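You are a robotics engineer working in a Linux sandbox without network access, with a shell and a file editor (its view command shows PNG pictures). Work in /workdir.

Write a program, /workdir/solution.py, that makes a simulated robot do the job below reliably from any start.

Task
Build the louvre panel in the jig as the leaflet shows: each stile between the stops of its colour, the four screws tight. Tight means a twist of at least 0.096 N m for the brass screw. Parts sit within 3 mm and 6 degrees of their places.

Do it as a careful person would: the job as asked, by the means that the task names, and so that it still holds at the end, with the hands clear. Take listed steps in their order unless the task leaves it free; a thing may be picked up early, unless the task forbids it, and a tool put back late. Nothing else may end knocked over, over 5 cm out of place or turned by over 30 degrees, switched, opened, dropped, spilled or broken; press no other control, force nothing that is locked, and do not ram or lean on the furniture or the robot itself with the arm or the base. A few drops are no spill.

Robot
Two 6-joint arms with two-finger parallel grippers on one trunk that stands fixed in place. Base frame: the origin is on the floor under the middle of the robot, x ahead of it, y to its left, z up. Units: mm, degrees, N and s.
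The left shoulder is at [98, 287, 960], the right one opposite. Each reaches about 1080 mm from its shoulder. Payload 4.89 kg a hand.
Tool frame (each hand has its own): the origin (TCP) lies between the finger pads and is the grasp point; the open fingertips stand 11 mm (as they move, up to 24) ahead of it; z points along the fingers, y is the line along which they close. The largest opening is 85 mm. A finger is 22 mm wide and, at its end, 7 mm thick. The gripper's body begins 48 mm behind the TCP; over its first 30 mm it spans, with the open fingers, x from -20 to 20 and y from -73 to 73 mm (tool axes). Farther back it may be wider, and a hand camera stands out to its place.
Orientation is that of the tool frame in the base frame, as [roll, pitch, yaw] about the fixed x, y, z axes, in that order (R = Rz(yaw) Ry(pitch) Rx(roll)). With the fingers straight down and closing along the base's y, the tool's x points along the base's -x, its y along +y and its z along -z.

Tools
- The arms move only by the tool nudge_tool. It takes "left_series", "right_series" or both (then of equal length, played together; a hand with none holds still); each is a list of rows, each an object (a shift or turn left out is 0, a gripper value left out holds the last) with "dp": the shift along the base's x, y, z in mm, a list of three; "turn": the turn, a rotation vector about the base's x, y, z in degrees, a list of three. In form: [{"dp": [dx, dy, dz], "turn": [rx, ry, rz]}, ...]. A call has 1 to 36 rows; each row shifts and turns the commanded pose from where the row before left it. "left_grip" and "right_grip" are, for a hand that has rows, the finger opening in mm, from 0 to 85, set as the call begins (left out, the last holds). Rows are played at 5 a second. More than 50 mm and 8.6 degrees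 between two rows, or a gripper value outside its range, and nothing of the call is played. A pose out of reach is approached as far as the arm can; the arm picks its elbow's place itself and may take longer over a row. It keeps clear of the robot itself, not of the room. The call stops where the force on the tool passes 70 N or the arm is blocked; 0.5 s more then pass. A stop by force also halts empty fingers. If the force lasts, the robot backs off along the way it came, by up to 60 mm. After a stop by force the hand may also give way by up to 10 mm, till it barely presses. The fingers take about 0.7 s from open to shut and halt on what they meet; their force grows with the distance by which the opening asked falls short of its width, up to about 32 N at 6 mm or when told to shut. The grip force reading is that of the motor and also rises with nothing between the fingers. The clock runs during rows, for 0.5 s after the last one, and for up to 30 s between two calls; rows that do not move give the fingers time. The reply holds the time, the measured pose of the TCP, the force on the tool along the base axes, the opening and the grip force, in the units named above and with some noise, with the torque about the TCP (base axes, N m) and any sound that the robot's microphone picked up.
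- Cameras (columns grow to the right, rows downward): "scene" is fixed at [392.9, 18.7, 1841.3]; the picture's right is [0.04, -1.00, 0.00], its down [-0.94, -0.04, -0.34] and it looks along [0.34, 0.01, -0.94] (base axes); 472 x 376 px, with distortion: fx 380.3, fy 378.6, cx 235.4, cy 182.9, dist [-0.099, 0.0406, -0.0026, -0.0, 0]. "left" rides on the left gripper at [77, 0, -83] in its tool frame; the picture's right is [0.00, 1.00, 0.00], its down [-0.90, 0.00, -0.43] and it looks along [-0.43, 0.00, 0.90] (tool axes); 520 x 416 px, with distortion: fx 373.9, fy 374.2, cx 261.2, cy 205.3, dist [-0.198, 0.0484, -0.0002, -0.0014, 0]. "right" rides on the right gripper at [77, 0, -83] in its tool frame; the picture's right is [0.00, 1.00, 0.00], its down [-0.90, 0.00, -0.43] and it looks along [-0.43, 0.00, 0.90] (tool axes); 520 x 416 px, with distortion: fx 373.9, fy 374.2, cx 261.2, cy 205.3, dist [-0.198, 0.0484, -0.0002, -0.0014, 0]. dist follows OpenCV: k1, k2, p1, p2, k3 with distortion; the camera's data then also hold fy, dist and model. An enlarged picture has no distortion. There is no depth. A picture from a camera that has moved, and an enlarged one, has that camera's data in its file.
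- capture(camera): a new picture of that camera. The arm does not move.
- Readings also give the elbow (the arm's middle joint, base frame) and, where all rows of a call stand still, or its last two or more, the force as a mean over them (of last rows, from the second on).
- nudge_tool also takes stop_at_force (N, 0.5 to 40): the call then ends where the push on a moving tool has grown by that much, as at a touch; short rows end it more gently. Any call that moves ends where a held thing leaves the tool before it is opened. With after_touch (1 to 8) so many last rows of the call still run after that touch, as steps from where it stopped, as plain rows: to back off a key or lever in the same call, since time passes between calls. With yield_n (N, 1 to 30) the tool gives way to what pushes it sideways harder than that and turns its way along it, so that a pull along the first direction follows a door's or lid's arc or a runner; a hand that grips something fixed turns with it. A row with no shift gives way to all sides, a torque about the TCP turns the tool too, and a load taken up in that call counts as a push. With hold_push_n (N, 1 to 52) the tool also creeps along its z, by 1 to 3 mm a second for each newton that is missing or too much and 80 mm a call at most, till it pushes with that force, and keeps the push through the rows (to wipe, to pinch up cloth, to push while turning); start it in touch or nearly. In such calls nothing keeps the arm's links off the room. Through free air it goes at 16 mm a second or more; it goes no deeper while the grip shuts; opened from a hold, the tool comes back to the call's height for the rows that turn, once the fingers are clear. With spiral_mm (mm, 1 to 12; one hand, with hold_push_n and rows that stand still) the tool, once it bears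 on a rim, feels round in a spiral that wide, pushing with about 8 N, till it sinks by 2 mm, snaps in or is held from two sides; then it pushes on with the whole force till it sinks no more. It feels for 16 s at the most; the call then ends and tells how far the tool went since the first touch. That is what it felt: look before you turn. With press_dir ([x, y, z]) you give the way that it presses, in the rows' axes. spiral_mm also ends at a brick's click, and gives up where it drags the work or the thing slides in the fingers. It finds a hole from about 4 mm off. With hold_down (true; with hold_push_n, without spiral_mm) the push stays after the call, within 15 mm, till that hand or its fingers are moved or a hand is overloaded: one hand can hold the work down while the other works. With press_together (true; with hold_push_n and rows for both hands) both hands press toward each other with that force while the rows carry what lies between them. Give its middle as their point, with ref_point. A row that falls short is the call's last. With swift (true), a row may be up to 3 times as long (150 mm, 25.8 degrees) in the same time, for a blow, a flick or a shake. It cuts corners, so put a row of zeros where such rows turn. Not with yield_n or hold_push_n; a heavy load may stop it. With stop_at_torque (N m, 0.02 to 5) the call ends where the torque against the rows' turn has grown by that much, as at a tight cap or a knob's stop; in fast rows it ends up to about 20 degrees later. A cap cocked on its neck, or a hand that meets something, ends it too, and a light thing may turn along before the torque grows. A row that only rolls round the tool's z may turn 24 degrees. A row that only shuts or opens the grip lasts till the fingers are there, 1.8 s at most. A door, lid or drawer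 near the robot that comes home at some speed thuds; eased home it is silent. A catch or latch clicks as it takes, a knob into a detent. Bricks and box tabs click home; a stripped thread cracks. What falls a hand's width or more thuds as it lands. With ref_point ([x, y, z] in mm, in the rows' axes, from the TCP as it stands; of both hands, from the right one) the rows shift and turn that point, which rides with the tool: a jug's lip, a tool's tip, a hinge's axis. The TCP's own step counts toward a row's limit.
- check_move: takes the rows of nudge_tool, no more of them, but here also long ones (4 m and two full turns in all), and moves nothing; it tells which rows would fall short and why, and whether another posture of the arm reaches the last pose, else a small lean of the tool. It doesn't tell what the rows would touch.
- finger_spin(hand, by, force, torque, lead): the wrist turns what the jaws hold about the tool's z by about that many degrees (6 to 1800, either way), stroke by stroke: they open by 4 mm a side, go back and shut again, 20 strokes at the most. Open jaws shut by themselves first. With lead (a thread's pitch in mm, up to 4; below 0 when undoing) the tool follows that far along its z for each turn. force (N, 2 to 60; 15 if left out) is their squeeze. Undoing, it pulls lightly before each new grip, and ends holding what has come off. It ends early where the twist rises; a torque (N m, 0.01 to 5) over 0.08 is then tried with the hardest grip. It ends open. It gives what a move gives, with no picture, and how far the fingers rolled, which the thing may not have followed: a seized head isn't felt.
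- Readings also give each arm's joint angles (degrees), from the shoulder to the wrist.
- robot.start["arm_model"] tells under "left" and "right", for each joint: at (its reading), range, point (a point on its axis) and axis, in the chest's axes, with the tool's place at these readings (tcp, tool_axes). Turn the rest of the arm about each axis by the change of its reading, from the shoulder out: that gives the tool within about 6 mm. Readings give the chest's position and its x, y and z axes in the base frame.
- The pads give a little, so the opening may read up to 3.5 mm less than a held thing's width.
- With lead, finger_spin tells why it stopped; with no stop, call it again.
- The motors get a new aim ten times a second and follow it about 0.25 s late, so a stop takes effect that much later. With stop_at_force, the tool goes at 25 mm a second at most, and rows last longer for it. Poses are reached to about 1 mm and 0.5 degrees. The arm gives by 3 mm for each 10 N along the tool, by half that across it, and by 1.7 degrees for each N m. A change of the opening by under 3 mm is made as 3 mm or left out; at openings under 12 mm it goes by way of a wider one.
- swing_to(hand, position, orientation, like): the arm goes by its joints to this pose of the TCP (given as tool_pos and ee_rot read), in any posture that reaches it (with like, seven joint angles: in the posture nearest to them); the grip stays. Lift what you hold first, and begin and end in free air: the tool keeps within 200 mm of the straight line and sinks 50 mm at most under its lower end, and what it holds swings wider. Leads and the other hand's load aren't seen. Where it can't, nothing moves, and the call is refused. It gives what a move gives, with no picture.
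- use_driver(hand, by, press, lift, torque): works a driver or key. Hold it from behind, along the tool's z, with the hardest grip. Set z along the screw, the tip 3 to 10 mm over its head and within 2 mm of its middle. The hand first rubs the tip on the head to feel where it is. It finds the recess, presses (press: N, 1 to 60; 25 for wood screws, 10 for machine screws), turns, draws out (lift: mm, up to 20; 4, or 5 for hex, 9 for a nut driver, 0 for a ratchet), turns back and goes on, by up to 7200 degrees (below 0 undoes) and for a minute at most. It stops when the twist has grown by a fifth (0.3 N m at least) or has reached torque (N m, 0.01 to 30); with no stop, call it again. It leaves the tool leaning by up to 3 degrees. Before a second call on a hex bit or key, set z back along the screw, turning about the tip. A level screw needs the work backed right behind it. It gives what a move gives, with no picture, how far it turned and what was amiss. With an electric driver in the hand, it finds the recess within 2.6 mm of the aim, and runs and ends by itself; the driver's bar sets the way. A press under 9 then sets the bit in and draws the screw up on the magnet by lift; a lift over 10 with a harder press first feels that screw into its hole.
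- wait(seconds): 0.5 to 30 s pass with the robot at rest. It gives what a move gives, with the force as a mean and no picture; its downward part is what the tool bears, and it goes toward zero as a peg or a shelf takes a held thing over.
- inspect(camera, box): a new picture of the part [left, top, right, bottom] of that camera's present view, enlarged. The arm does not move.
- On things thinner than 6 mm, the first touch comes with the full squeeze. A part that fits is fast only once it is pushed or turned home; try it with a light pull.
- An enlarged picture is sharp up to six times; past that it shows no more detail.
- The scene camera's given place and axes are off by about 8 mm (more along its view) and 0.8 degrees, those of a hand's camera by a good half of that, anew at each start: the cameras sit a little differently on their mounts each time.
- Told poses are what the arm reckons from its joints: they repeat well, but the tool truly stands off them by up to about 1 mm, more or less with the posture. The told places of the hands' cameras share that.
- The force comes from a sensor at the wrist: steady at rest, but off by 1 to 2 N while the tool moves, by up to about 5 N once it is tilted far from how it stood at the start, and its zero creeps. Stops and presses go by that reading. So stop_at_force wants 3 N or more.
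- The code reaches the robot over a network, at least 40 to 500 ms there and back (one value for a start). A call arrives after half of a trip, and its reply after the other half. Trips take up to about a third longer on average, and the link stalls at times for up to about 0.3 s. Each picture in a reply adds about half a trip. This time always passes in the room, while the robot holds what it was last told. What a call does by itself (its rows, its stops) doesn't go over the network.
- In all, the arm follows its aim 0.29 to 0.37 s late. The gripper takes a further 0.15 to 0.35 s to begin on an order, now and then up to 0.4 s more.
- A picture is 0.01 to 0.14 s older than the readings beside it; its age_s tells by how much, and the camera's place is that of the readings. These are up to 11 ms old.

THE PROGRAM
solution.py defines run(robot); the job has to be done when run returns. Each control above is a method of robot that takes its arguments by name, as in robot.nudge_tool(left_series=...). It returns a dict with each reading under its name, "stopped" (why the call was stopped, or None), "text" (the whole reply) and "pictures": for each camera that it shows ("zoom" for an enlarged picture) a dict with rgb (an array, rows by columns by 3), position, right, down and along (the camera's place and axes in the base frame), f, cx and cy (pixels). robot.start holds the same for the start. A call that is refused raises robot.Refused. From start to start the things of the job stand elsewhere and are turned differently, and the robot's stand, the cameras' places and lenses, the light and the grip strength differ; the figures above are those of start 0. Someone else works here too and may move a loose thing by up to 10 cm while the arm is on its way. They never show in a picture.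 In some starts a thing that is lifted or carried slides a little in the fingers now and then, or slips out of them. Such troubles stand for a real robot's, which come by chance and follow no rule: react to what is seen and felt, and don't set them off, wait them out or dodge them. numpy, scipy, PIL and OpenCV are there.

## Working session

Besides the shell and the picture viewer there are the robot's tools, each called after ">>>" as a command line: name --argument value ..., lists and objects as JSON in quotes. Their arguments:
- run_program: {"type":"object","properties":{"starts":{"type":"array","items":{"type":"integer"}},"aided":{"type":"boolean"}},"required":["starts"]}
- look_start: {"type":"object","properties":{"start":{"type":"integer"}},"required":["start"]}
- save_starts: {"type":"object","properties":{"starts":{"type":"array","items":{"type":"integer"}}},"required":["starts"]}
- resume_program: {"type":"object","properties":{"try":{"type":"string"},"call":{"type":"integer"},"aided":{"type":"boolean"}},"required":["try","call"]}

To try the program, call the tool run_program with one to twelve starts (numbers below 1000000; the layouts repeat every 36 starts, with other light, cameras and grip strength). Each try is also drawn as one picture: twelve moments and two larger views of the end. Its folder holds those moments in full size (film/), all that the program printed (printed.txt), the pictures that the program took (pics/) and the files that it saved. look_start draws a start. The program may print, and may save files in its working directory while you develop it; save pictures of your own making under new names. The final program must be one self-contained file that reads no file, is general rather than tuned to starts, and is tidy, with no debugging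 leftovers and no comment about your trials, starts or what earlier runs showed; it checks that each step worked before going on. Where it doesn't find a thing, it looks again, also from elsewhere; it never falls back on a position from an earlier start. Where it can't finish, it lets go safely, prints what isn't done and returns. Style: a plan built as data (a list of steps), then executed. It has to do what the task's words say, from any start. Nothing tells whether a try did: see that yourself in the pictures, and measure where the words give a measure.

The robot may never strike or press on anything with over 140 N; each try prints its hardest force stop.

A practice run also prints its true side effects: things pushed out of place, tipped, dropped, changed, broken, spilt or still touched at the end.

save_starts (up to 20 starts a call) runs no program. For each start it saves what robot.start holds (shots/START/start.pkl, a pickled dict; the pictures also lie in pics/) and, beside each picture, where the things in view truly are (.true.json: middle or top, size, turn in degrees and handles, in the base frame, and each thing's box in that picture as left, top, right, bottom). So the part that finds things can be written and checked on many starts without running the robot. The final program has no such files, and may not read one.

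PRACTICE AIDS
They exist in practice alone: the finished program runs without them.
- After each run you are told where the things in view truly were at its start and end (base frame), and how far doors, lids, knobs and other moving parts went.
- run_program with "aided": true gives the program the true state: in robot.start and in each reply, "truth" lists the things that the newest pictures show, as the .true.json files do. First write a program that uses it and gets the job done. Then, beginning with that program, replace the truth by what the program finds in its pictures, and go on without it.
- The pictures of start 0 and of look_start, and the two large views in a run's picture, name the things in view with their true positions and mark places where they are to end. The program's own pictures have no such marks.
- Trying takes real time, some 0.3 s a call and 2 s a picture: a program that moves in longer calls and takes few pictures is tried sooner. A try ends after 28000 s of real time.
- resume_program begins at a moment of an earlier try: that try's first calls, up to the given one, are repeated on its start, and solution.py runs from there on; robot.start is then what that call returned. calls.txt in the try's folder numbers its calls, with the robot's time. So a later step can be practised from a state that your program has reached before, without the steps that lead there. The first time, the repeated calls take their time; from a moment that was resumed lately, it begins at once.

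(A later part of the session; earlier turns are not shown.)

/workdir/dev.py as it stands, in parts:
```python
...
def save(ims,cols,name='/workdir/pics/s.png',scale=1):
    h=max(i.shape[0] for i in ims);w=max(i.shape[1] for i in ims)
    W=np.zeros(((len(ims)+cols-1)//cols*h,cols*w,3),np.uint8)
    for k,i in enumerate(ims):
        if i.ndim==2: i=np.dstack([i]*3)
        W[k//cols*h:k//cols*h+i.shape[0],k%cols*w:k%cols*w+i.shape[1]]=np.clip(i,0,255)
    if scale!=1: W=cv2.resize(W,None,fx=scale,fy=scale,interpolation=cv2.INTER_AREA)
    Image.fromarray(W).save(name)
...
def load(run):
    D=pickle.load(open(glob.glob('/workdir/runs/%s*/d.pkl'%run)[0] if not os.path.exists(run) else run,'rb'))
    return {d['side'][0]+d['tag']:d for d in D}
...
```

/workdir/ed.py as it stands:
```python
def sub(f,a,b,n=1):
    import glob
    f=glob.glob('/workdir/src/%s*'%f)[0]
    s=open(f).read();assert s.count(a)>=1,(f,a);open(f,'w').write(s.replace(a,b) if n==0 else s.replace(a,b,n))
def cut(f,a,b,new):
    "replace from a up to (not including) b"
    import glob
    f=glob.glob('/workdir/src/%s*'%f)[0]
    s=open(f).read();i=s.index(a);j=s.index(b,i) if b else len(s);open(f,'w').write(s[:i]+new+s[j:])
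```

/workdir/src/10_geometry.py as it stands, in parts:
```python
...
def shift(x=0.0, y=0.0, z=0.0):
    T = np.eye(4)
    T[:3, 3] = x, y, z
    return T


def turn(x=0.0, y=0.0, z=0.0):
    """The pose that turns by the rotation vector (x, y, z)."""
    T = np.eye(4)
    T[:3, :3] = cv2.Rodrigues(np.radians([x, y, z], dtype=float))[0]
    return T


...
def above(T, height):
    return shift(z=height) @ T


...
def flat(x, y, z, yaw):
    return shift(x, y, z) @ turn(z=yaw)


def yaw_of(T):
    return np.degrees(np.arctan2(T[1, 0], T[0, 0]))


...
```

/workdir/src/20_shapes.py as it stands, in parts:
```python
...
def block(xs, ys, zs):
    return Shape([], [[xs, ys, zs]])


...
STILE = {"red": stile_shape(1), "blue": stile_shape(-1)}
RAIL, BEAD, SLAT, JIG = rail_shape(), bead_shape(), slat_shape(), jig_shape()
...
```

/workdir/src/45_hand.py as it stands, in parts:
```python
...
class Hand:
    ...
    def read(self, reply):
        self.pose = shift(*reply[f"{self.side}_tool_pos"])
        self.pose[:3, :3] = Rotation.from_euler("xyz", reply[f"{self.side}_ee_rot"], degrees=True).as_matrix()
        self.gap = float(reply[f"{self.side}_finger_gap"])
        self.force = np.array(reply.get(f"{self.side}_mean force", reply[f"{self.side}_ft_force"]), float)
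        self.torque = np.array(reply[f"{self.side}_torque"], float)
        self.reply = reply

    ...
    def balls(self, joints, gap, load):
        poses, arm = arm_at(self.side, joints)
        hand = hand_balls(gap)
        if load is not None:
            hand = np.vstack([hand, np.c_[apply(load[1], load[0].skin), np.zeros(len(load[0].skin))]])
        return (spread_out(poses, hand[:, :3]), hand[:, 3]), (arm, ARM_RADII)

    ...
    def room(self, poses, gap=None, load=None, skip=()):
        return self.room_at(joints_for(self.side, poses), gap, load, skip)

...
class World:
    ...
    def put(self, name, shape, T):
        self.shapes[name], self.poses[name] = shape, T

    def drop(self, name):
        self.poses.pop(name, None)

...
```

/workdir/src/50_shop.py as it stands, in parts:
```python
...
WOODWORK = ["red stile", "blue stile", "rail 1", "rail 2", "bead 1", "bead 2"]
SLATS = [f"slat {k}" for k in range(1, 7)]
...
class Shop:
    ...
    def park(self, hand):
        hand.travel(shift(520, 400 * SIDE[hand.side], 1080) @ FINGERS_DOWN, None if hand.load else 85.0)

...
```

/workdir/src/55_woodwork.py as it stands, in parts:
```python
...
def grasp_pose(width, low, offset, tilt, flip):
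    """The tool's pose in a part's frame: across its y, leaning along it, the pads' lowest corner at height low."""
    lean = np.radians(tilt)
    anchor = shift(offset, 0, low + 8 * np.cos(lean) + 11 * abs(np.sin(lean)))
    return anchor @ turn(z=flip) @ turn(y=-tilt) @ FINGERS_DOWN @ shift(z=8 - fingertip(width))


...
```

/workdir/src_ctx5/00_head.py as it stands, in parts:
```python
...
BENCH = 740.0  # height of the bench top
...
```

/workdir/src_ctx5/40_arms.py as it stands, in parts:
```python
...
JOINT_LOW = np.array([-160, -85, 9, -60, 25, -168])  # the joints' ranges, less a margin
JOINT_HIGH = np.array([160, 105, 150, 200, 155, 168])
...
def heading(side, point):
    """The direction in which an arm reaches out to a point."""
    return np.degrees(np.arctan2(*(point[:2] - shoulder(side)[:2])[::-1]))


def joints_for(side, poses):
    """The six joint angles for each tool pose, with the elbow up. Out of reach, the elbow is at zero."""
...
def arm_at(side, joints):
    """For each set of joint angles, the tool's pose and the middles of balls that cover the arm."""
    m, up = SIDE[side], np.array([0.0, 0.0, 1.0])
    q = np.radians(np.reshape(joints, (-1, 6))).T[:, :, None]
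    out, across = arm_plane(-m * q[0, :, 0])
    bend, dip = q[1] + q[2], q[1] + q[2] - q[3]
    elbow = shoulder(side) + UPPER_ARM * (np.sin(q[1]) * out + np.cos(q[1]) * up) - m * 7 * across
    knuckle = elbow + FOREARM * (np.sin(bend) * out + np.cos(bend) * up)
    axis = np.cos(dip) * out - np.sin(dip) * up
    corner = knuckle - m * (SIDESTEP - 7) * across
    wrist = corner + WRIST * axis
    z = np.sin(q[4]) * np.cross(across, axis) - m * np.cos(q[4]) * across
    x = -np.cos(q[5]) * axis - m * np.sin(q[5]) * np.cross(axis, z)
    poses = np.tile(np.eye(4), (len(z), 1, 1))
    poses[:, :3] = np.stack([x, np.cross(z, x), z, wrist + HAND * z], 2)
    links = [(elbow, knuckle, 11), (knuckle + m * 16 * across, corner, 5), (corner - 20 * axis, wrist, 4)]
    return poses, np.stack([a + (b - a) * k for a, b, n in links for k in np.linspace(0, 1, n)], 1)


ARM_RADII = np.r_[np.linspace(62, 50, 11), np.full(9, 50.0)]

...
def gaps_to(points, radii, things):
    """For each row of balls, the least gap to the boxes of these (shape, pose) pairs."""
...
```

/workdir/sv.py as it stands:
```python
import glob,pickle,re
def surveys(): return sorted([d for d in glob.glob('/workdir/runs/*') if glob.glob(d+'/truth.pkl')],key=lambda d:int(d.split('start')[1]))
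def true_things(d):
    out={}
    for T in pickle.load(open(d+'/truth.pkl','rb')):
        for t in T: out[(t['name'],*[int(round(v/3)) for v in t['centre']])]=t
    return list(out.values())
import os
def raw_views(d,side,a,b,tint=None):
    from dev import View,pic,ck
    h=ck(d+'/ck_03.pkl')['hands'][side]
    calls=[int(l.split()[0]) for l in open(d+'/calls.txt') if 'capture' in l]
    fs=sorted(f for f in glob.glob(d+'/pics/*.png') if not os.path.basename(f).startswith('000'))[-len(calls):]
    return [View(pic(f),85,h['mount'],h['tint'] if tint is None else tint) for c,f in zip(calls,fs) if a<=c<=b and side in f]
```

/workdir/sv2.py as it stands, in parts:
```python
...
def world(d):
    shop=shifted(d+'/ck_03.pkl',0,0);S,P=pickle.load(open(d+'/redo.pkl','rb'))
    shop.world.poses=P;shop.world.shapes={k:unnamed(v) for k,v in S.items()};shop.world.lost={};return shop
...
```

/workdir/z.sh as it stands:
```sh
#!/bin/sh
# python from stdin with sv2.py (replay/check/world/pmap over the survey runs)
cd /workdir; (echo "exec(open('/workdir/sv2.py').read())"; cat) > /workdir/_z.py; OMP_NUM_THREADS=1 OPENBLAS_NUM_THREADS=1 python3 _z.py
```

```bash
cd /workdir && cat >> sv2.py <<'E'
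def built(d):
    "fake shop with the panel built"
    shop=world(d);W=shop.world;j=shop.right.jig
    for n in SLATS: W.drop(n)
    for n,s,T in(('red stile',STILE['red'],flat(-90,0,18,-90)),('blue stile',STILE['blue'],flat(90,0,18,90)),('rail 1',RAIL,flat(0,120,18,0)),('rail 2',RAIL,flat(0,-120,18,0)),('bead 1',BEAD,flat(90,0,40,90)),('bead 2',BEAD,flat(-90,0,40,-90))): W.put(n,s,j@T)
    for n,y in zip(SLATS,range(80,-81,-32)): W.put(n,SLAT,j@shift(0,y,19)@turn(x=45))
    shop.seated=set(WOODWORK+SLATS);shop.park(shop.right);shop.park(shop.left)
    return shop
def quiet():
    global note,keep
    note=keep=lambda *a,**k:None
def by(n): return [d for d in surveys() if d.endswith('start%d'%n)][0]
E
cat > /tmp/b.py <<'E'
LY=pickle.load(open('/workdir/lying.pkl','rb'));quiet()
for n,i in((37,1),(52,0),(55,0),(56,0),(57,0),(61,0),(68,0),(69,0),(69,1),(46,0),(53,1)):
    shop=built(by(n));hand=shop.left;W=shop.world;T=LY[str(n)][i];p=T[:3,3];ax=np.degrees(np.arctan2(T[1,2],T[0,2]))
    print(n,p.round(),round(ax),'head',round(heading('left',p)),{k:(*W.poses[k][:2,3].round().astype(int).tolist(),round(yaw_of(W.poses[k]))) for k in('driver','hand driver','comb','screw block','leaflet') if k in W.poses})
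    for lean in(0,12,24,36,48,60):
        row=''
        for cam in(0,180):
          for yaw in range(-90,91,15):
            G=flat(p[0],p[1],BENCH,yaw)@grasp_pose(9,0.5,0,lean,0)@turn(z=cam)
            r=min(hand.room([G,above(G,30)],19.,skip=('bench','other hand')))
            q=joints_for('left',G)[0]
            ok=np.all((q>JOINT_LOW)&(q<JOINT_HIGH))
            rb=hand.room([above(G,6)],19.,skip=('other hand',))[0]
            row+='.' if not ok else 'x' if r<0 else 'b' if rb<0 else '#' if abs((yaw-ax+90)%180-90)<8 else 'E' if abs((yaw-ax)%180-90)<8 else 'o'
          row+='  '
        print('   ',lean,'\t',row)
E
time ./z.sh < /tmp/b.py
```

```text
37 [950.  79. 743.] 176 head -21 {'driver': (827, 387, 8), 'hand driver': (744, 378, 7), 'comb': (786, 201, 83), 'screw block': (1024, 184, 104), 'leaflet': (1053, -191, 0)}
    0 	 .............  .............  
    12 	 .xxxxxxxx....  .xxxx.xxx....  
    24 	 xxxxxxxxxx...  xxxxx.xxxx...  
    36 	 xxxxxxxxxx...  xxxxx.xxxx...  
    48 	 xxxxxxxxxx...  xxxxx..xxx...  
    60 	 xxxxxxxxxx...  xxxx...xxx...  
52 [868. 232. 743.] -112 head -13 {'driver': (765, 575, 26), 'hand driver': (688, 540, 26), 'comb': (730, 343, 91), 'screw block': (917, 363, 77), 'leaflet': (1034, -27, 14)}
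    0 	 oooxxxxxxxx#o  oooxx..xxxx#o  
    12 	 ooooxxxxxxxxo  oooox..xxxxxo  
    24 	 ooooxxxxxxxxx  oooox..xxxxxx  
    36 	 xxxxoExxxxxxx  xxxxo..xxxxxx  
    48 	 xxxxxxxxxxxxx  xxxxo..xxxxxx  
    60 	 xxxx....xxxxx  xxxx....xxxxx  
55 [1044.  405.  743.] -89 head -1 {'driver': (824, 521, 10), 'hand driver': (742, 508, 10), 'comb': (785, 322, 82), 'screw block': (960, 220, 120), 'leaflet': (1039, -118, 4)}
    0 	 .............  .............  
    12 	 .............  .............  
    24 	 ...xxxxxxx...  ...xxx..xx...  
    36 	 ..xxxxxxxo...  ..xxxx..xo...  
    48 	 ..xxxxxxxxo..  ..xxxx..xoo..  
    60 	 ..xxxxxxxx...  ..xxxx..xx...  
56 [1035.  273.  743.] -23 head -9 {'driver': (848, 416, 26), 'hand driver': (772, 381, 25), 'comb': (764, 181, 89), 'screw block': (957, 198, 78), 'leaflet': (1086, 17, -14)}
    0 	 .............  .............  
    12 	 .............  .............  
    24 	 ...xxxxxx....  ...xxx.xx....  
    36 	 ..xxxxxxxx...  ..xxxx.xxx...  
    48 	 ..xxxxxxxx...  ..xxxx.xxo...  
    60 	 ..xxxxxxxx...  ..xxx...xx...  
57 [976. 384. 743.] -92 head -2 {'driver': (832, 400, -168), 'hand driver': (750, 384, 12), 'comb': (777, 193, 82), 'screw block': (930, 199, 93), 'leaflet': (1091, -137, 18)}
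    0 	 xxxxxxxxxxxxx  xxxxxx..xxxxx  
    12 	 xxxxxxxxxxxxx  xxxxxx..xxxxx  
    24 	 xxxxxxxxxxxx.  xxxxxx..xxxx.  
    36 	 .xxxxxxxxxxx.  .xxxxx..xxxx.  
    48 	 .xxxxxxxxxxx.  .xxxxx..xxxx.  
    60 	 .xxxxx..xxxx.  .xxxxx..xxxx.  
61 [930. 544. 743.] 168 head 8 {'driver': (827, 560, 163), 'hand driver': (748, 587, -18), 'comb': (777, 357, 78), 'screw block': (960, 378, 87), 'leaflet': (1074, 204, -6)}
    0 	 xxxxxxxxxxxxx  xxxxxxx.xxxxx  
    12 	 xxxxxxxxxxxxx  xxxxxxx.xxxxx  
    24 	 xxxxxxxxxxxxx  xxxxxxx.xxxxx  
    36 	 xxxxxxxxxxxxx  xxxxxxx.xxxxx  
    48 	 .xxxxxxxxxxxx  .xxxxxx..xxxo  
    60 	 .xxxxx...xxxx  .xxxxx...xxxo  
68 [1060.  370.  744.] -134 head -3 {'driver': (783, 545, 8), 'hand driver': (699, 534, 9), 'comb': (719, 364, 99), 'screw block': (1000, 278, 52), 'leaflet': (996, -32, 0)}
    0 	 .............  .............  
    12 	 .............  .............  
    24 	 ....xxxxx....  ....xx..x....  
    36 	 ...xxxxxxx...  ...xxx..xx...  
    48 	 ..xxxxxxxx...  ..xxxx..xx...  
    60 	 ..xxxxxxxx...  ..xxxx..xx...  
69 [1021.  277.  743.] -63 head -8 {'driver': (839, 431, 19), 'hand driver': (760, 404, 19), 'comb': (764, 190, 92), 'screw block': (904, 214, 90), 'leaflet': (1017, -28, 10)}
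    0 	 .............  .............  
    12 	 ....xxx......  ....xx.......  
    24 	 ..xxxxxxxx...  ..xxxx.xxx...  
    36 	 .xxxxxxxxx...  .xxxxx.xxx...  
    48 	 .xxxxxxxxx...  .xxxxx.xxx...  
    60 	 .xxxxxxxxx...  .xxxx...xx...  
69 [927.  95. 743.] -143 head -21 {'driver': (839, 431, 19), 'hand driver': (760, 404, 19), 'comb': (764, 190, 92), 'screw block': (904, 214, 90), 'leaflet': (1017, -28, 10)}
    0 	 .............  .............  
    12 	 ooEEoxxxxxo..  ooEEo.xxxxo..  
    24 	 ooEEoxxxxxx..  ooEEo.xxxxx..  
    36 	 xxxxooxxxxx..  xxxxo..xxxx..  
    48 	 xxxxxxxxxxx..  xxxxx..xxxx..  
    60 	 xxxxx.xxxxx..  xxxxx..xxxx..  
46 [935.  79. 743.] 177 head -21 {'driver': (869, 481, 14), 'hand driver': (787, 462, 14), 'comb': (732, 291, 93), 'screw block': (889, 288, 90), 'leaflet': (1051, 28, -16)}
    0 	 .............  .............  
    12 	 xxxxxo#oxx...  xxxxx.#oxx...  
    24 	 xxxxxx#xxx...  xxxxx.#xxx...  
    36 	 xxxxxxxxxx...  xxxxx.xxxx...  
    48 	 xxxxxxxxxx...  xxxxx..xxx...  
    60 	 xxxxxxxxxx...  xxxx...xxx...  
53 [950.  20. 743.] -148 head -24 {'driver': (770, 450, 9), 'hand driver': (687, 438, 10), 'comb': (740, 240, 92), 'screw block': (923, 222, 96), 'leaflet': (1021, 95, 4)}
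    0 	 .............  .............  
    12 	 .............  .............  
    24 	 .oEooooo#....  .oEoo.oo#....  
    36 	 .xExxxxxx....  .xEoo.ox#....  
    48 	 xxxxxxxxx....  xxxx..xxx....  
    60 	 xxxxxxxxx....  xxxx...xx....  
real	0m5.273s
user	0m4.838s
sys	0m0.075s
```

```bash
cd /workdir && cat >> sv2.py <<'E'
def culprit(hand,G,gap,skip=('bench',)):
    q=joints_for(hand.side,G);groups=hand.balls(q,gap,hand.load);best=(99,'','')
    for n,T in hand.world.poses.items():
        if n in skip: continue
        for part,(p,r) in zip(('hand','arm'),groups):
            best=min(best,(float(gaps_to(p,r,[(hand.world.shapes[n],T)])[0]),n,part))
    return best
E
cat > /tmp/b.py <<'E'
LY=pickle.load(open('/workdir/lying.pkl','rb'));quiet()
code={'driver':'d','hand driver':'h','tool block':'t','comb':'c','screw block':'s','leaflet':'l','wall':'w','jig':'j'}
for n,i in((37,1),(52,0),(55,0),(56,0),(57,0),(61,0),(68,0),(69,0),(69,1)):
    shop=built(by(n));hand=shop.left;W=shop.world;T=LY[str(n)][i];p=T[:3,3];ax=np.degrees(np.arctan2(T[1,2],T[0,2]))
    print(n,p.round(),round(ax),'head',round(heading('left',p)))
    for lean in(0,12,24,36,48,60):
        row=''
        for yaw in range(-75,76,15):
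            G=flat(p[0],p[1],BENCH,yaw)@grasp_pose(9,0.5,0,lean,0)
            q=joints_for('left',G)[0]
            if not np.all((q>JOINT_LOW)&(q<JOINT_HIGH)): row+='   . ';continue
            r,o,part=min(culprit(hand,G,19.),culprit(hand,above(G,30),19.))
            c=code.get(o,'p');row+='%4d%s'%(r,c.upper() if part=='arm' else c)
        if row.strip(' .'): print('   ',lean,'\t',row)
E
time ./z.sh < /tmp/b.py
```

```text
37 [950.  79. 743.] 176 head -21
    12 	    0j  -1j  -6j -12j -14j -14j -11j  -6j   .    .    . 
    24 	  -16D -10D  -3j  -9j -13j -16j -13j -10j -10j   .    . 
    36 	  -59D -38H -26H  -4j -13j -17j -13j -15p -14j   .    . 
    48 	  -53D -69H -54H -19H -12c -17j -19p -30p -29p   .    . 
    60 	  -45D -47H -62H -49T -27c -17j -27j -30J -29p   .    . 
52 [868. 232. 743.] -112 head -13
    0 	    5j   2j   0j  -8j -14j -14j -14j -14j  -9j  -2j   5j
    12 	    4j   2j   0j   0j  -9j -12j -14j -14j -14j  -9j  -2j
    24 	    4j   1j   0j   0j  -1j -10j -12j -15j -16j -16j -10j
    36 	  -25H -30H  -5H   0j   1j  -1j -12j -15p -14j -14j -12j
    48 	  -61H -35H -13c   0c   0c  -5p -15p -33p -28p -22p -28p
    60 	  -60H -28H -30T   .    .    .    .  -33p -28p -27j -28p
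55 [1044.  405.  743.] -89 head -1
    24 	    .    .  -34D -50D -61D -64D -57D -33D  -9D   .    . 
    36 	    .  -43D -57D -59D -45D -50H -46D -18D  12H   .    . 
    48 	    .  -57W -64D -39D -36H -61H -35H -10D  -7s   2s   . 
    60 	    .  -80W -57D -65T -60T -63T -58T -10C -16C   .    . 
56 [1035.  273.  743.] -23 head -9
    24 	    .    .  -55D -58D -59D -65D -49D -23D   .    .    . 
    36 	    .  -56D -53D -38D -39H -50H -55H -35H  -9H   .    . 
    48 	    .  -64D -51D -46H -59H -63H -51H -13H -11s   .    . 
    60 	    .  -65W -62D -73T -62T -63T -61T -12T -26s   .    . 
57 [976. 384. 743.] -92 head -2
    0 	   -6D  -6D  -6D  -6D  -6D  -6D  -6D  -6D  -6D  -6D  -6D
    12 	  -44W -39W -31W -32D -34D -33D -33D -31D -28D -24D -18D
    24 	  -86W -76W -61W -44D -44H -48H -35H -27D -46D -49D -38D
    36 	 -124W-110W -89W -62W -49d -59H -59H -60H -49H -50D -53D
    48 	 -156W-138W-113W -80W -45d -62H -40H -56H -55H -47H -33H
    60 	 -162W-160W-133W -97W -54d   .    .  -59T -55H -26T -27s
61 [930. 544. 743.] 168 head 8
    0 	   -9D  -9D  -9D -15d -28d -24d -13d  -9D  -9D  -9D  -9D
    12 	  -28W -23W -21D -23D -37d -37d -19d -15D -19D -24D -22D
    24 	  -69W -59W -43W -35D -46d -45d -30d -38H -35H -28H -30D
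    36 	 -107W -90W -69W -52H -53d -49d -31d -18t -29H -21H -17D
    48 	 -140W-117W -90W -59W -61H -47d -32d -24t -23t -17c  -8t
    60 	 -161W-139W-108W -75W -54h   .    .    .  -27t -23c  -2t
68 [1060.  370.  744.] -134 head -3
    24 	    .    .    .  -47D -31D -10D  -3s  -1s   .    .    . 
    36 	    .    .  -50D -69D -45D -25D  -3s  -1s  -1s   .    . 
    48 	    .  -16H -31D -58D -67D -43D  -3s  -3s  -7s   .    . 
    60 	    .  -18T -40T -59D -64H -47T -31C -23C -20J   .    . 
69 [1021.  277.  743.] -63 head -8
    12 	    .    .    .  -29D -32D -32D   .    .    .    .    . 
    24 	    .  -45D -55D -62D -56D -55D -41D -15D -10l   .    . 
    36 	  -39D -66D -49D -30H -40H -64H -37H -15H -12l   .    . 
    48 	  -65W -63D -46H -54H -59H -65H -36H -11s -14l   .    . 
    60 	  -92W -73W -66D -63T -62T -63T -47T -27s -27s   .    . 
69 [927.  95. 743.] -143 head -21
    12 	   15s  13s   9s   1j  -2j  -4j  -7j  -6j  -3j   2j   . 
    24 	    5D   9H   8s   5s   0j  -4j  -9j -10j  -9j  -5j   . 
    36 	  -35H -39H -24H   4s   4j  -5j -11j -15p -14j -11p   . 
    48 	  -61H -59H -28H -14c  -1c  -1j -10j -38p -20p -24p   . 
    60 	  -53H -51H -55T -27c   .  -22c -27j -38p -27j -27j   . 
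real	0m2.483s
user	0m2.363s
sys	0m0.046s
```

```bash
cd /workdir
ls runs | tail -50 | tr '\n' ' '; ls runs/030_start25 | grep -v '^v0\|^ck' ; ls runs/030_start25/film; cat > /tmp/b.py <<'E'
print(sorted({(t['name'],tuple(t['size'])) for d in surveys()[:6] for t in true_things(d) if 'slat' not in t['name'] or 'comb' in t['name']}))
print([t for t in true_things(by(57)) if 'driver' in t['name'] or 'block' in t['name'] or 'holder' in t['name']])
E
./z.sh < /tmp/b.py; python3 -c "
import pickle;s=pickle.load(open('/workdir/shots/0/start.pkl','rb'));print(s['arm_model']['left'])"
```

```text
022_start0 023_start0 024_start0 025_start0 026_start0 027_start0 028_start21 028_start32 029_start17 029_start22 029_start25 029_start33 030_start25 030_start33 031_start36 031_start37 031_start38 031_start39 031_start40 031_start41 031_start42 031_start43 031_start44 031_start45 031_start46 031_start47 032_start48 032_start49 032_start50 032_start51 032_start52 032_start53 032_start54 032_start55 032_start56 032_start57 032_start58 032_start59 033_start60 033_start61 033_start62 033_start63 033_start64 033_start65 033_start66 033_start67 033_start68 033_start69 033_start70 033_start71 calls.txt
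film
film.png
pics
printed.txt
solution.py
00_0s.png
01_50s.png
02_102s.png
03_175s.png
04_277s.png
05_424s.png
06_697s.png
07_864s.png
08_1064s.png
09_1312s.png
10_1622s.png
11_1988s.png
[('blue-tipped stile', (270.0, 30.0, 36.0)), ('brass screw', (9.0, 9.0, 24.0)), ('cover bead', (270.0, 30.0, 8.0)), ('louvre rail', (30.0, 169.0, 36.0)), ('red-tipped stile', (270.0, 30.0, 36.0)), ('slat comb', (200.0, 130.0, 22.0))]
[]
{'at': [-16.07, 9.02, 0.0, 87.45, 96.46, 89.96, -16.07], 'range': [[-170.0, 170.0], [-95.0, 112.0], [0.0, 0.0], [2.0, 164.0], [-66.0, 273.0], [-170.0, 170.0], [-175.0, 175.0]], 'point': [[60.0, 420.0, 0.0], [98.2, 287.4, 0.0], [98.2, 287.4, 0.0], [125.9, 431.7, 419.7], [500.2, 539.6, 375.6], [535.4, 417.5, 375.6], [631.5, 445.1, 275.6]], 'axis': [[0.0, 0.0, -1.0], [-0.2769, 0.9609, 0.0], [0.0, 0.0, 0.0], [-0.2769, 0.9609, 0.0], [0.2769, -0.9609, 0.0], [0.9609, 0.2769, -0.0002], [-0.0001, 0.0007, 1.0]], 'slides': [False, False, False, False, False, False, False], 'tcp': [631.5, 445.0, 133.5], 'tool_axes': [[-1.0, 0.0, -0.0001], [0.0, 1.0, -0.0007], [0.0001, -0.0007, -1.0]]}
```

View /workdir/runs/030_start25/film/10_1622s.png

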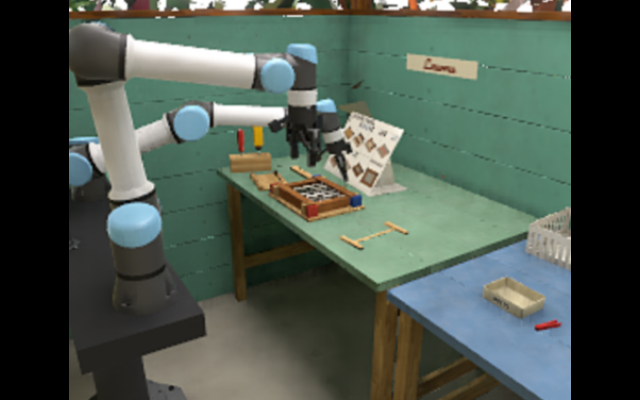

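>>> look_start --start 56

```text
clock: 0.0
left_tool_pos: [533.3, 171.6, 1050.6]
left_ee_rot: [-180.0, 0.0, 179.9]
left_ft_force: [0.0, 0.0, 0.0]
left_torque: [0.0, 0.0, 0.0]
left_finger_gap: 85.3
left_gripper_force: 0.0
left_joint angles: [13.1, 4.9, 0.0, 98.5, 103.4, 90.0, 13.1]
left_elbow: [94.1, 405.0, 1383.1]
right_tool_pos: [534.5, -272.5, 1020.4]
right_ee_rot: [180.0, 0.0, 180.0]
right_ft_force: [0.0, 0.0, 0.0]
right_torque: [0.0, 0.0, 0.0]
right_finger_gap: 85.3
right_gripper_force: 0.1
right_joint angles: [1.6, 0.9, 0.0, 107.4, 108.2, 90.0, 1.6]
right_elbow: [66.1, -413.1, 1384.8]
chest position: [-0.1, 0.0, 960.1]
chest axes: [[1.0, -0.0004, 0.0], [0.0004, 1.0, 0.0], [0.0, 0.0, 1.0]]
pictures: runs/034_start56/pics/000_scene.png, runs/034_start56/pics/000_right.png, runs/034_start56/pics/000_left.png
```

```bash
cd /workdir && python3 -c "
from PIL import Image
a=Image.open('runs/034_start56/pics/000_scene.png');print(a.size);a.resize((a.width*2,a.height*2),Image.LANCZOS).save('pics/s.png')"
```

```text
(472, 376)
```

View /workdir/pics/s.png

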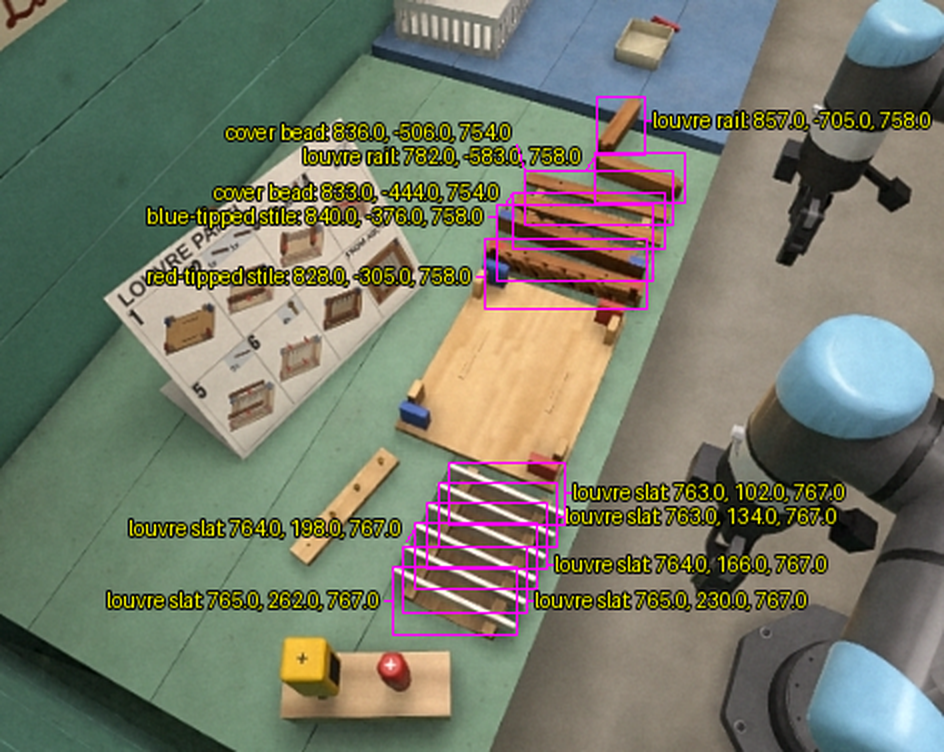

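```bash
cd /workdir && cat shots/*/pics/*.true.json shots/*/*.true.json 2>/dev/null | grep -o '"name": "[^"]*"' | sort | uniq -c; cat > /tmp/b.py <<'E'
LY=pickle.load(open('/workdir/lying.pkl','rb'));quiet()
ARM_RADII[:]=np.r_[np.linspace(60,44,11),np.full(9,44.)]
code={'driver':'d','hand driver':'h','tool block':'t','comb':'c','screw block':'s','leaflet':'l','wall':'w','jig':'j'}
for n,i in((55,0),(56,0),(57,0),(61,0),(68,0),(69,0)):
    shop=built(by(n));hand=shop.left;W=shop.world;T=LY[str(n)][i];p=T[:3,3];ax=np.degrees(np.arctan2(T[1,2],T[0,2]))
    print(n,p.round(),round(ax),'head',round(heading('left',p)))
    W.drop('driver')
    for lean in(0,8,16,24,32,40):
        row=''
        for yaw in range(-75,76,15):
            G=flat(p[0],p[1],BENCH,yaw)@grasp_pose(9,0.5,0,lean,0)
            q=joints_for('left',G)[0]
            if not np.all((q>JOINT_LOW)&(q<JOINT_HIGH)): row+='   . ';continue
            r,o,part=min(culprit(hand,G,19.),culprit(hand,above(G,30),19.))
            c=code.get(o,'p');row+='%4d%s'%(r,c.upper() if part=='arm' else c)
        if row.strip(' .'): print('   ',lean,'\t',row)
E
time ./z.sh < /tmp/b.py
```

```text
    108 "name": "blue-tipped stile"
    399 "name": "brass screw"
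    216 "name": "cover bead"
     30 "name": "cross screwdriver"
      3 "name": "electric cross screwdriver"
    213 "name": "louvre rail"
    648 "name": "louvre slat"
    108 "name": "red-tipped stile"
      3 "name": "slat comb"
55 [1044.  405.  743.] -89 head -1
    16 	    .    .    .    .    2H   2H   0H   .    .    .    . 
    24 	    .    .    8H  -2H  -9H -11H -11H  -3H   6H   .    . 
    32 	    .  -11W   7W  -4H -27H -35H -29H  -7H  13H   .    . 
    40 	    .  -32W  -9W   0H -25H -54H -36H  -1H  11s  18s   . 
56 [1035.  273.  743.] -23 head -9
    16 	    .    .    .    5H   0H  -2H   .    .    .    .    . 
    24 	    .    .   17H   8H  -8H -16H -18H -15H   .    .    . 
    32 	    .    6W -11H -15H -24H -46H -46H -29H -11H   .    . 
    40 	    .  -15W -28H -30H -41H -42H -49H -22H   2H   .    . 
57 [976. 384. 743.] -92 head -2
    0 	    6W   6W   6W   6W   6W   6W   6W   6W   6W   6W   6W
    8 	  -23W -19W -14W  -8W   0W   7W  15W  22W  29W  27t  23t
    16 	  -52W -45W -35W -22W  -8W -10H  -5H   6H  22H  20t  21t
    24 	  -80W -70W -55W -37W -38H -42H -29H -20H  -5H   4H  11H
    32 	 -106W -93W -74W -50W -44H -51H -54H -45H -29H -20H  -4H
    40 	 -129W-114W -91W -63W -46t -54H -46H -49H -51H -45H -23H
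61 [930. 544. 743.] 168 head 8
    0 	   -1t   3t  12t  20W  20W  20W  14t   3t  -2t  -5t  -5t
    8 	   -8W  -4W   0W   6W  12H  11H   6t  -2t  -6t  -6t  -4t
    16 	  -36W -29W -19W  -6W  -5H  -8H  -9H  -9H  -9t  -8t  -4t
    24 	  -63W -53W -37W -19H -27H -27H -24H -32H -29H -22H  -8H
    32 	  -89W -74W -55W -43H -28t -28t -13t -16t -34H -27H -13H
    40 	 -112W -94W -70W -42W -47H -34t -16t -20t -18t -16t  -9t
68 [1060.  370.  744.] -134 head -3
    24 	    .    .    .   -3H  -4s  -4s  -3s  -1s   .    .    . 
    32 	    .    .  -14H -17H -15H  -4s  -3s  -1s   0s   .    . 
    40 	    .    .  -31H -36H -37H -11H  -3s  -2s  -2s   .    . 
69 [1021.  277.  743.] -63 head -8
    16 	    .    .   11H   7H   5H   4H   3H  -4l   .    .    . 
    24 	    .   22W  12H  -3H -15H -19H -16H  -2H -10l   .    . 
    32 	    .   -1W  -2H -15H -35H -45H -32H -11H -10l   .    . 
    40 	  -38W -23W -26H -35H -41H -53H -31H  -3H -14l   .    . 
real	0m1.543s
user	0m1.355s
sys	0m0.086s
```

```bash
cd /workdir && cat shots/*/pics/*.true.json | python3 -c "
import sys,re
s=sys.stdin.read()
import json
d=json.JSONDecoder();i=0;n=0
while i<len(s):
    while i<len(s) and s[i].isspace(): i+=1
    if i>=len(s): break
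    o,i=d.raw_decode(s,i)
    for t in (o if isinstance(o,list) else o.get('things',[])):
        if 'screwdriver' in t['name'] and n<3: print(t);n+=1
"; python3 - <<'E'
from ed import *
sub('40',"links = [(elbow, knuckle, 11), (knuckle + m * 16 * across, corner, 5), (corner - 20 * axis, wrist, 4)]","links = [(elbow, knuckle, 17), (knuckle + m * 20 * across, corner, 7), (corner - 16 * axis, wrist, 6)]")
sub('40',"ARM_RADII = np.r_[np.linspace(62, 50, 11), np.full(9, 50.0)]","ARM_RADII = np.r_[62, 60, 55, 48, np.full(26, 43.0)]")
E
cat > /tmp/b.py <<'E'
LY=pickle.load(open('/workdir/lying.pkl','rb'));quiet()
code={'driver':'d','hand driver':'h','tool block':'t','comb':'c','screw block':'s','leaflet':'l','wall':'w','jig':'j'}
for n,i in((37,1),(52,0),(55,0),(56,0),(57,0),(61,0),(68,0),(69,0),(69,1)):
    shop=built(by(n));hand=shop.left;W=shop.world;T=LY[str(n)][i];p=T[:3,3];ax=np.degrees(np.arctan2(T[1,2],T[0,2]))
    W.shapes['hand driver']=block((-16,16),(-16,16),(70,196))
    print(n,p.round(),round(ax),'head',round(heading('left',p)))
    opts=[(yaw,lean,cam) for yaw in range(-180,180,5) for lean in range(0,65,4) for cam in(0,180)]
    G=np.array([flat(p[0],p[1],BENCH,yaw)@grasp_pose(9,0.5,0,lean,0)@turn(z=cam) for yaw,lean,cam in opts])
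    off=np.array([abs((yaw-ax+90)%180-90) for yaw,_,_ in opts])
    for lo,hi,gap in((0,10,16),(10,30,25),(30,55,32),(55,75,33),(75,91,32)):
        k=np.flatnonzero((off>=lo)&(off<hi))
        r=np.minimum(hand.room(G[k],gap,skip=('bench','other hand')),hand.room(shift(z=30)@G[k],gap,skip=('other hand',)))
        r=np.minimum(r,hand.room(shift(z=10)@G[k],gap,skip=('other hand',))+5)
        b=k[r.argmax()];print('    ',lo,hi,'room',r.max().round(),opts[b],(r>1).sum(),culprit(hand,G[b],gap)[1:],joints_for('left',G[b])[0,2].round())
E
time ./z.sh < /tmp/b.py
```

```text
{'name': 'cross screwdriver', 'centre': [744.0, 377.0, 841.0], 'size': [32.0, 28.0, 190.0], 'yaw': 7.0, 'tilt': 1, 'foot_top_z': [746.0, 936.0], 'box': [291, 213, 333, 308]}
{'name': 'cross screwdriver', 'centre': [744.0, 377.0, 841.0], 'size': [32.0, 28.0, 190.0], 'yaw': 7.0, 'tilt': 1, 'foot_top_z': [746.0, 936.0]}
{'name': 'cross screwdriver', 'centre': [744.0, 377.0, 841.0], 'size': [32.0, 28.0, 190.0], 'yaw': 7.0, 'tilt': 1, 'foot_top_z': [746.0, 936.0], 'box': [85, 280, 108, 294]}
37 [950.  79. 743.] 176 head -21
     0 10 room -13.0 (-10, 52, 0) 0 ('comb', 'hand') 64.0
     10 30 room -6.0 (-30, 40, 0) 0 ('jig', 'hand') 61.0
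     30 55 room -3.0 (-45, 28, 0) 0 ('jig', 'hand') 50.0
     55 75 room -1.0 (-75, 16, 0) 0 ('jig', 'hand') 20.0
     75 91 room 2.0 (-85, 20, 0) 2 ('jig', 'hand') 16.0
52 [868. 232. 743.] -112 head -13
     0 10 room 6.0 (-105, 0, 0) 90 ('jig', 'hand') 56.0
     10 30 room 8.0 (-90, 0, 0) 108 ('jig', 'hand') 56.0
     30 55 room 5.0 (-80, 0, 0) 72 ('jig', 'hand') 56.0
     55 75 room -0.0 (-45, 40, 0) 0 ('jig', 'hand') 86.0
     75 91 room -2.0 (-35, 32, 0) 0 ('jig', 'hand') 85.0
55 [1044.  405.  743.] -89 head -1
     0 10 room -99.0 (-95, 0, 0) 0 ('driver', 'arm') 0.0
     10 30 room -23.0 (-60, 32, 0) 0 ('driver', 'arm') 11.0
     30 55 room 18.0 (45, 40, 180) 52 ('driver', 'arm') 33.0
     55 75 room 12.0 (35, 56, 180) 5 ('tool block', 'arm') 44.0
     75 91 room -25.0 (15, 48, 0) 0 ('hand driver', 'arm') 53.0
56 [1035.  273.  743.] -23 head -9
     0 10 room -28.0 (-20, 36, 0) 0 ('hand driver', 'arm') 48.0
     10 30 room -29.0 (-35, 40, 0) 0 ('driver', 'arm') 47.0
     30 55 room 1.0 (30, 52, 0) 2 ('tool block', 'arm') 41.0
     55 75 room 13.0 (50, 40, 180) 25 ('screw block', 'hand') 14.0
     75 91 room -99.0 (-125, 0, 0) 0 ('driver', 'arm') 0.0
57 [976. 384. 743.] -92 head -2
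     0 10 room 2.0 (95, 4, 0) 5 ('driver', 'arm') 14.0
     10 30 room 0.0 (-120, 0, 0) 0 ('driver', 'arm') 17.0
     30 55 room 0.0 (-145, 0, 0) 0 ('driver', 'arm') 17.0
     55 75 room 0.0 (-165, 0, 180) 0 ('driver', 'arm') 17.0
     75 91 room 0.0 (-180, 0, 180) 0 ('driver', 'arm') 17.0
61 [930. 544. 743.] 168 head 8
     0 10 room 10.0 (175, 8, 0) 8 ('driver', 'arm') 18.0
     10 30 room 10.0 (-180, 8, 0) 15 ('driver', 'arm') 18.0
     30 55 room 5.0 (135, 12, 0) 23 ('driver', 'arm') 20.0
     55 75 room 9.0 (100, 52, 180) 5 ('driver', 'arm') 24.0
     75 91 room 7.0 (90, 56, 180) 7 ('tool block', 'hand') 40.0
68 [1060.  370.  744.] -134 head -3
     0 10 room -1.0 (40, 28, 0) 0 ('screw block', 'hand') 11.0
     10 30 room -2.0 (35, 36, 0) 0 ('screw block', 'hand') 29.0
     30 55 room -6.0 (15, 20, 0) 0 ('screw block', 'hand') 11.0
     55 75 room -4.0 (-60, 48, 0) 0 ('screw block', 'hand') 18.0
     75 91 room -6.0 (-55, 48, 0) 0 ('screw block', 'hand') 27.0
69 [1021.  277.  743.] -63 head -8
     0 10 room -28.0 (-60, 20, 0) 0 ('driver', 'arm') 14.0
     10 30 room -24.0 (-35, 40, 0) 0 ('hand driver', 'arm') 52.0
     30 55 room -23.0 (-25, 12, 0) 0 ('driver', 'arm') 12.0
     55 75 room -11.0 (45, 24, 0) 0 ('leaflet', 'hand') 18.0
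     75 91 room -2.0 (25, 44, 0) 0 ('leaflet', 'hand') 49.0
69 [927.  95. 743.] -143 head -21
     0 10 room 1.0 (45, 4, 0) 2 ('jig', 'hand') 15.0
     10 30 room 5.0 (60, 8, 0) 8 ('jig', 'hand') 13.0
     30 55 room 13.0 (-90, 4, 0) 34 ('screw block', 'hand') 14.0
     55 75 room 16.0 (-80, 4, 0) 82 ('jig', 'hand') 17.0
     75 91 room 12.0 (-65, 4, 0) 76 ('jig', 'hand') 20.0
real	0m4.971s
user	0m4.792s
sys	0m0.094s
```

```bash
cd /workdir && cat w.sh l.sh; ./w.sh 030_start33 486 580 '' 170 | grep -v "refit\|lying\|loose" | head -70
```

```text
#!/bin/sh
# w.sh RUN FROM TO [pattern] [width]: log lines between two call numbers
sed 's/  */ /g;s/\[ /[/g' /workdir/runs/$1*/printed.txt | awk -F'[][ ]' -v a=$2 -v b=$3 '/^\[/ && $2>=a && $2<=b' | grep -E "${4:-.}" | cut -c1-${5:-170}
#!/bin/sh
# l.sh RUN PATTERN [width]: filtered log
for d in $(ls -d /workdir/runs/$1*); do echo "== $(basename $d)"; sed 's/  */ /g;s/\[ /[/g' $d/printed.txt | grep -E "$2" | cut -c1-${3:-140}; done
[486 1044] DONE 14 lay the near bead tries 0 cpu 21.07
[487 1048] TROUBLE stand screw 1 in its hole the left hand finds no place to look from None None
[491 1055] TROUBLE stand screw 1 in its hole the left hand finds no place to look from None None
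[495 1062] TROUBLE stand screw 1 in its hole the left hand finds no place to look from None None
[499 1070] TROUBLE stand screw 1 in its hole the left hand finds no place to look from None None
[499 1070] FAILED 15 stand screw 1 in its hole
[500 1071] DONE 15 stand screw 1 in its hole tries 3 cpu 21.17
[503 1077] hole 1.00 [0.97 -0.12 0. ]
[506 1082] standing [0.23 0.97 1. 0.2 ]
[506 1082] grasp screw 2 1.89 9.00 19.00 <[-2.6 0. 29.9] r[180. 16. 180.]>
[511 1091] gripped 8.80 [0.38 0.05 -0.04] [0.21 0.21 -0.13 -0.1 0.03 0.06]
[517 1100] load 8.80 1.00 1.00 [0.07 -0.12 0.19 -1.04 -1.02 -0. ]
[519 1106] screw down 0 0 [1.3 0.3 1.4] [-0.29 0.28 0.04 0.03 -0.23 0.05]
[523 1111] STANDS screw 2 0.79 0.70 [-0.04 0.19 -0.06] 0.11
[524 1113] DONE 16 stand screw 2 in its hole tries 0 cpu 21.66
[527 1117] hole 1.00 [1.15 0.65 0. ]
[530 1122] standing [0.21 0.17 0.82 0.17]
[530 1122] grasp screw 3 1.33 9.00 19.00 <[-0.5 0. 30.1] r[180. 10. 180.]>
[535 1132] gripped 8.80 [0.4 -0.16 0.08] [0.28 -0.2 -0.5 -0.03 0.13 0.2 ]
[541 1143] load 8.80 1.00 1.00 [0.06 -0.03 -0. -3.9 -0.02 0. ]
[544 1150] screw down 0 0 [0.6 -0.5 0.5] [-0.38 -0.48 -0.25 0. -0.15 0.17]
[548 1155] STANDS screw 3 0.53 0.49 [0.83 -0.2 0.07] 0.09
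[549 1157] DONE 17 stand screw 3 in its hole tries 0 cpu 22.15
[552 1162] hole 0.24 [-0.2 -1.06 0. ]
[552 1162] STANDS screw 4 0.25 0.24 [0.21 -0.43 0.03] 0.15
[558 1170] grasp screw 4 100.00
[558 1170] grasp screw 4 11.89 24.00 34.00 <[-22.9 -1.4 2.8] r[96.4 -2.8 113.8]>
[565 1187] gripped 24.40 [-1.27 -0.03 3.76] [0.61 -0.7 -0.46 -0.23 -0.09 0.05]
[569 1196] set down screw 4 [0. -1.1 0.8] <[708.5 140.7 766. ] r[-180. -24.2 -113.3]> [0.16 0.5 21.89 -0.13 -0.14 0.02]
[574 1206] grasp screw 4 9.52 9.00 19.00 <[-17.5 0. 24.1] r[180. 31. 180.]>
[579 1215] gripped 18.70 [0.9 -2.2 2.1] [-0.58 -0.54 10.96 0.09 0.2 0.04]
```

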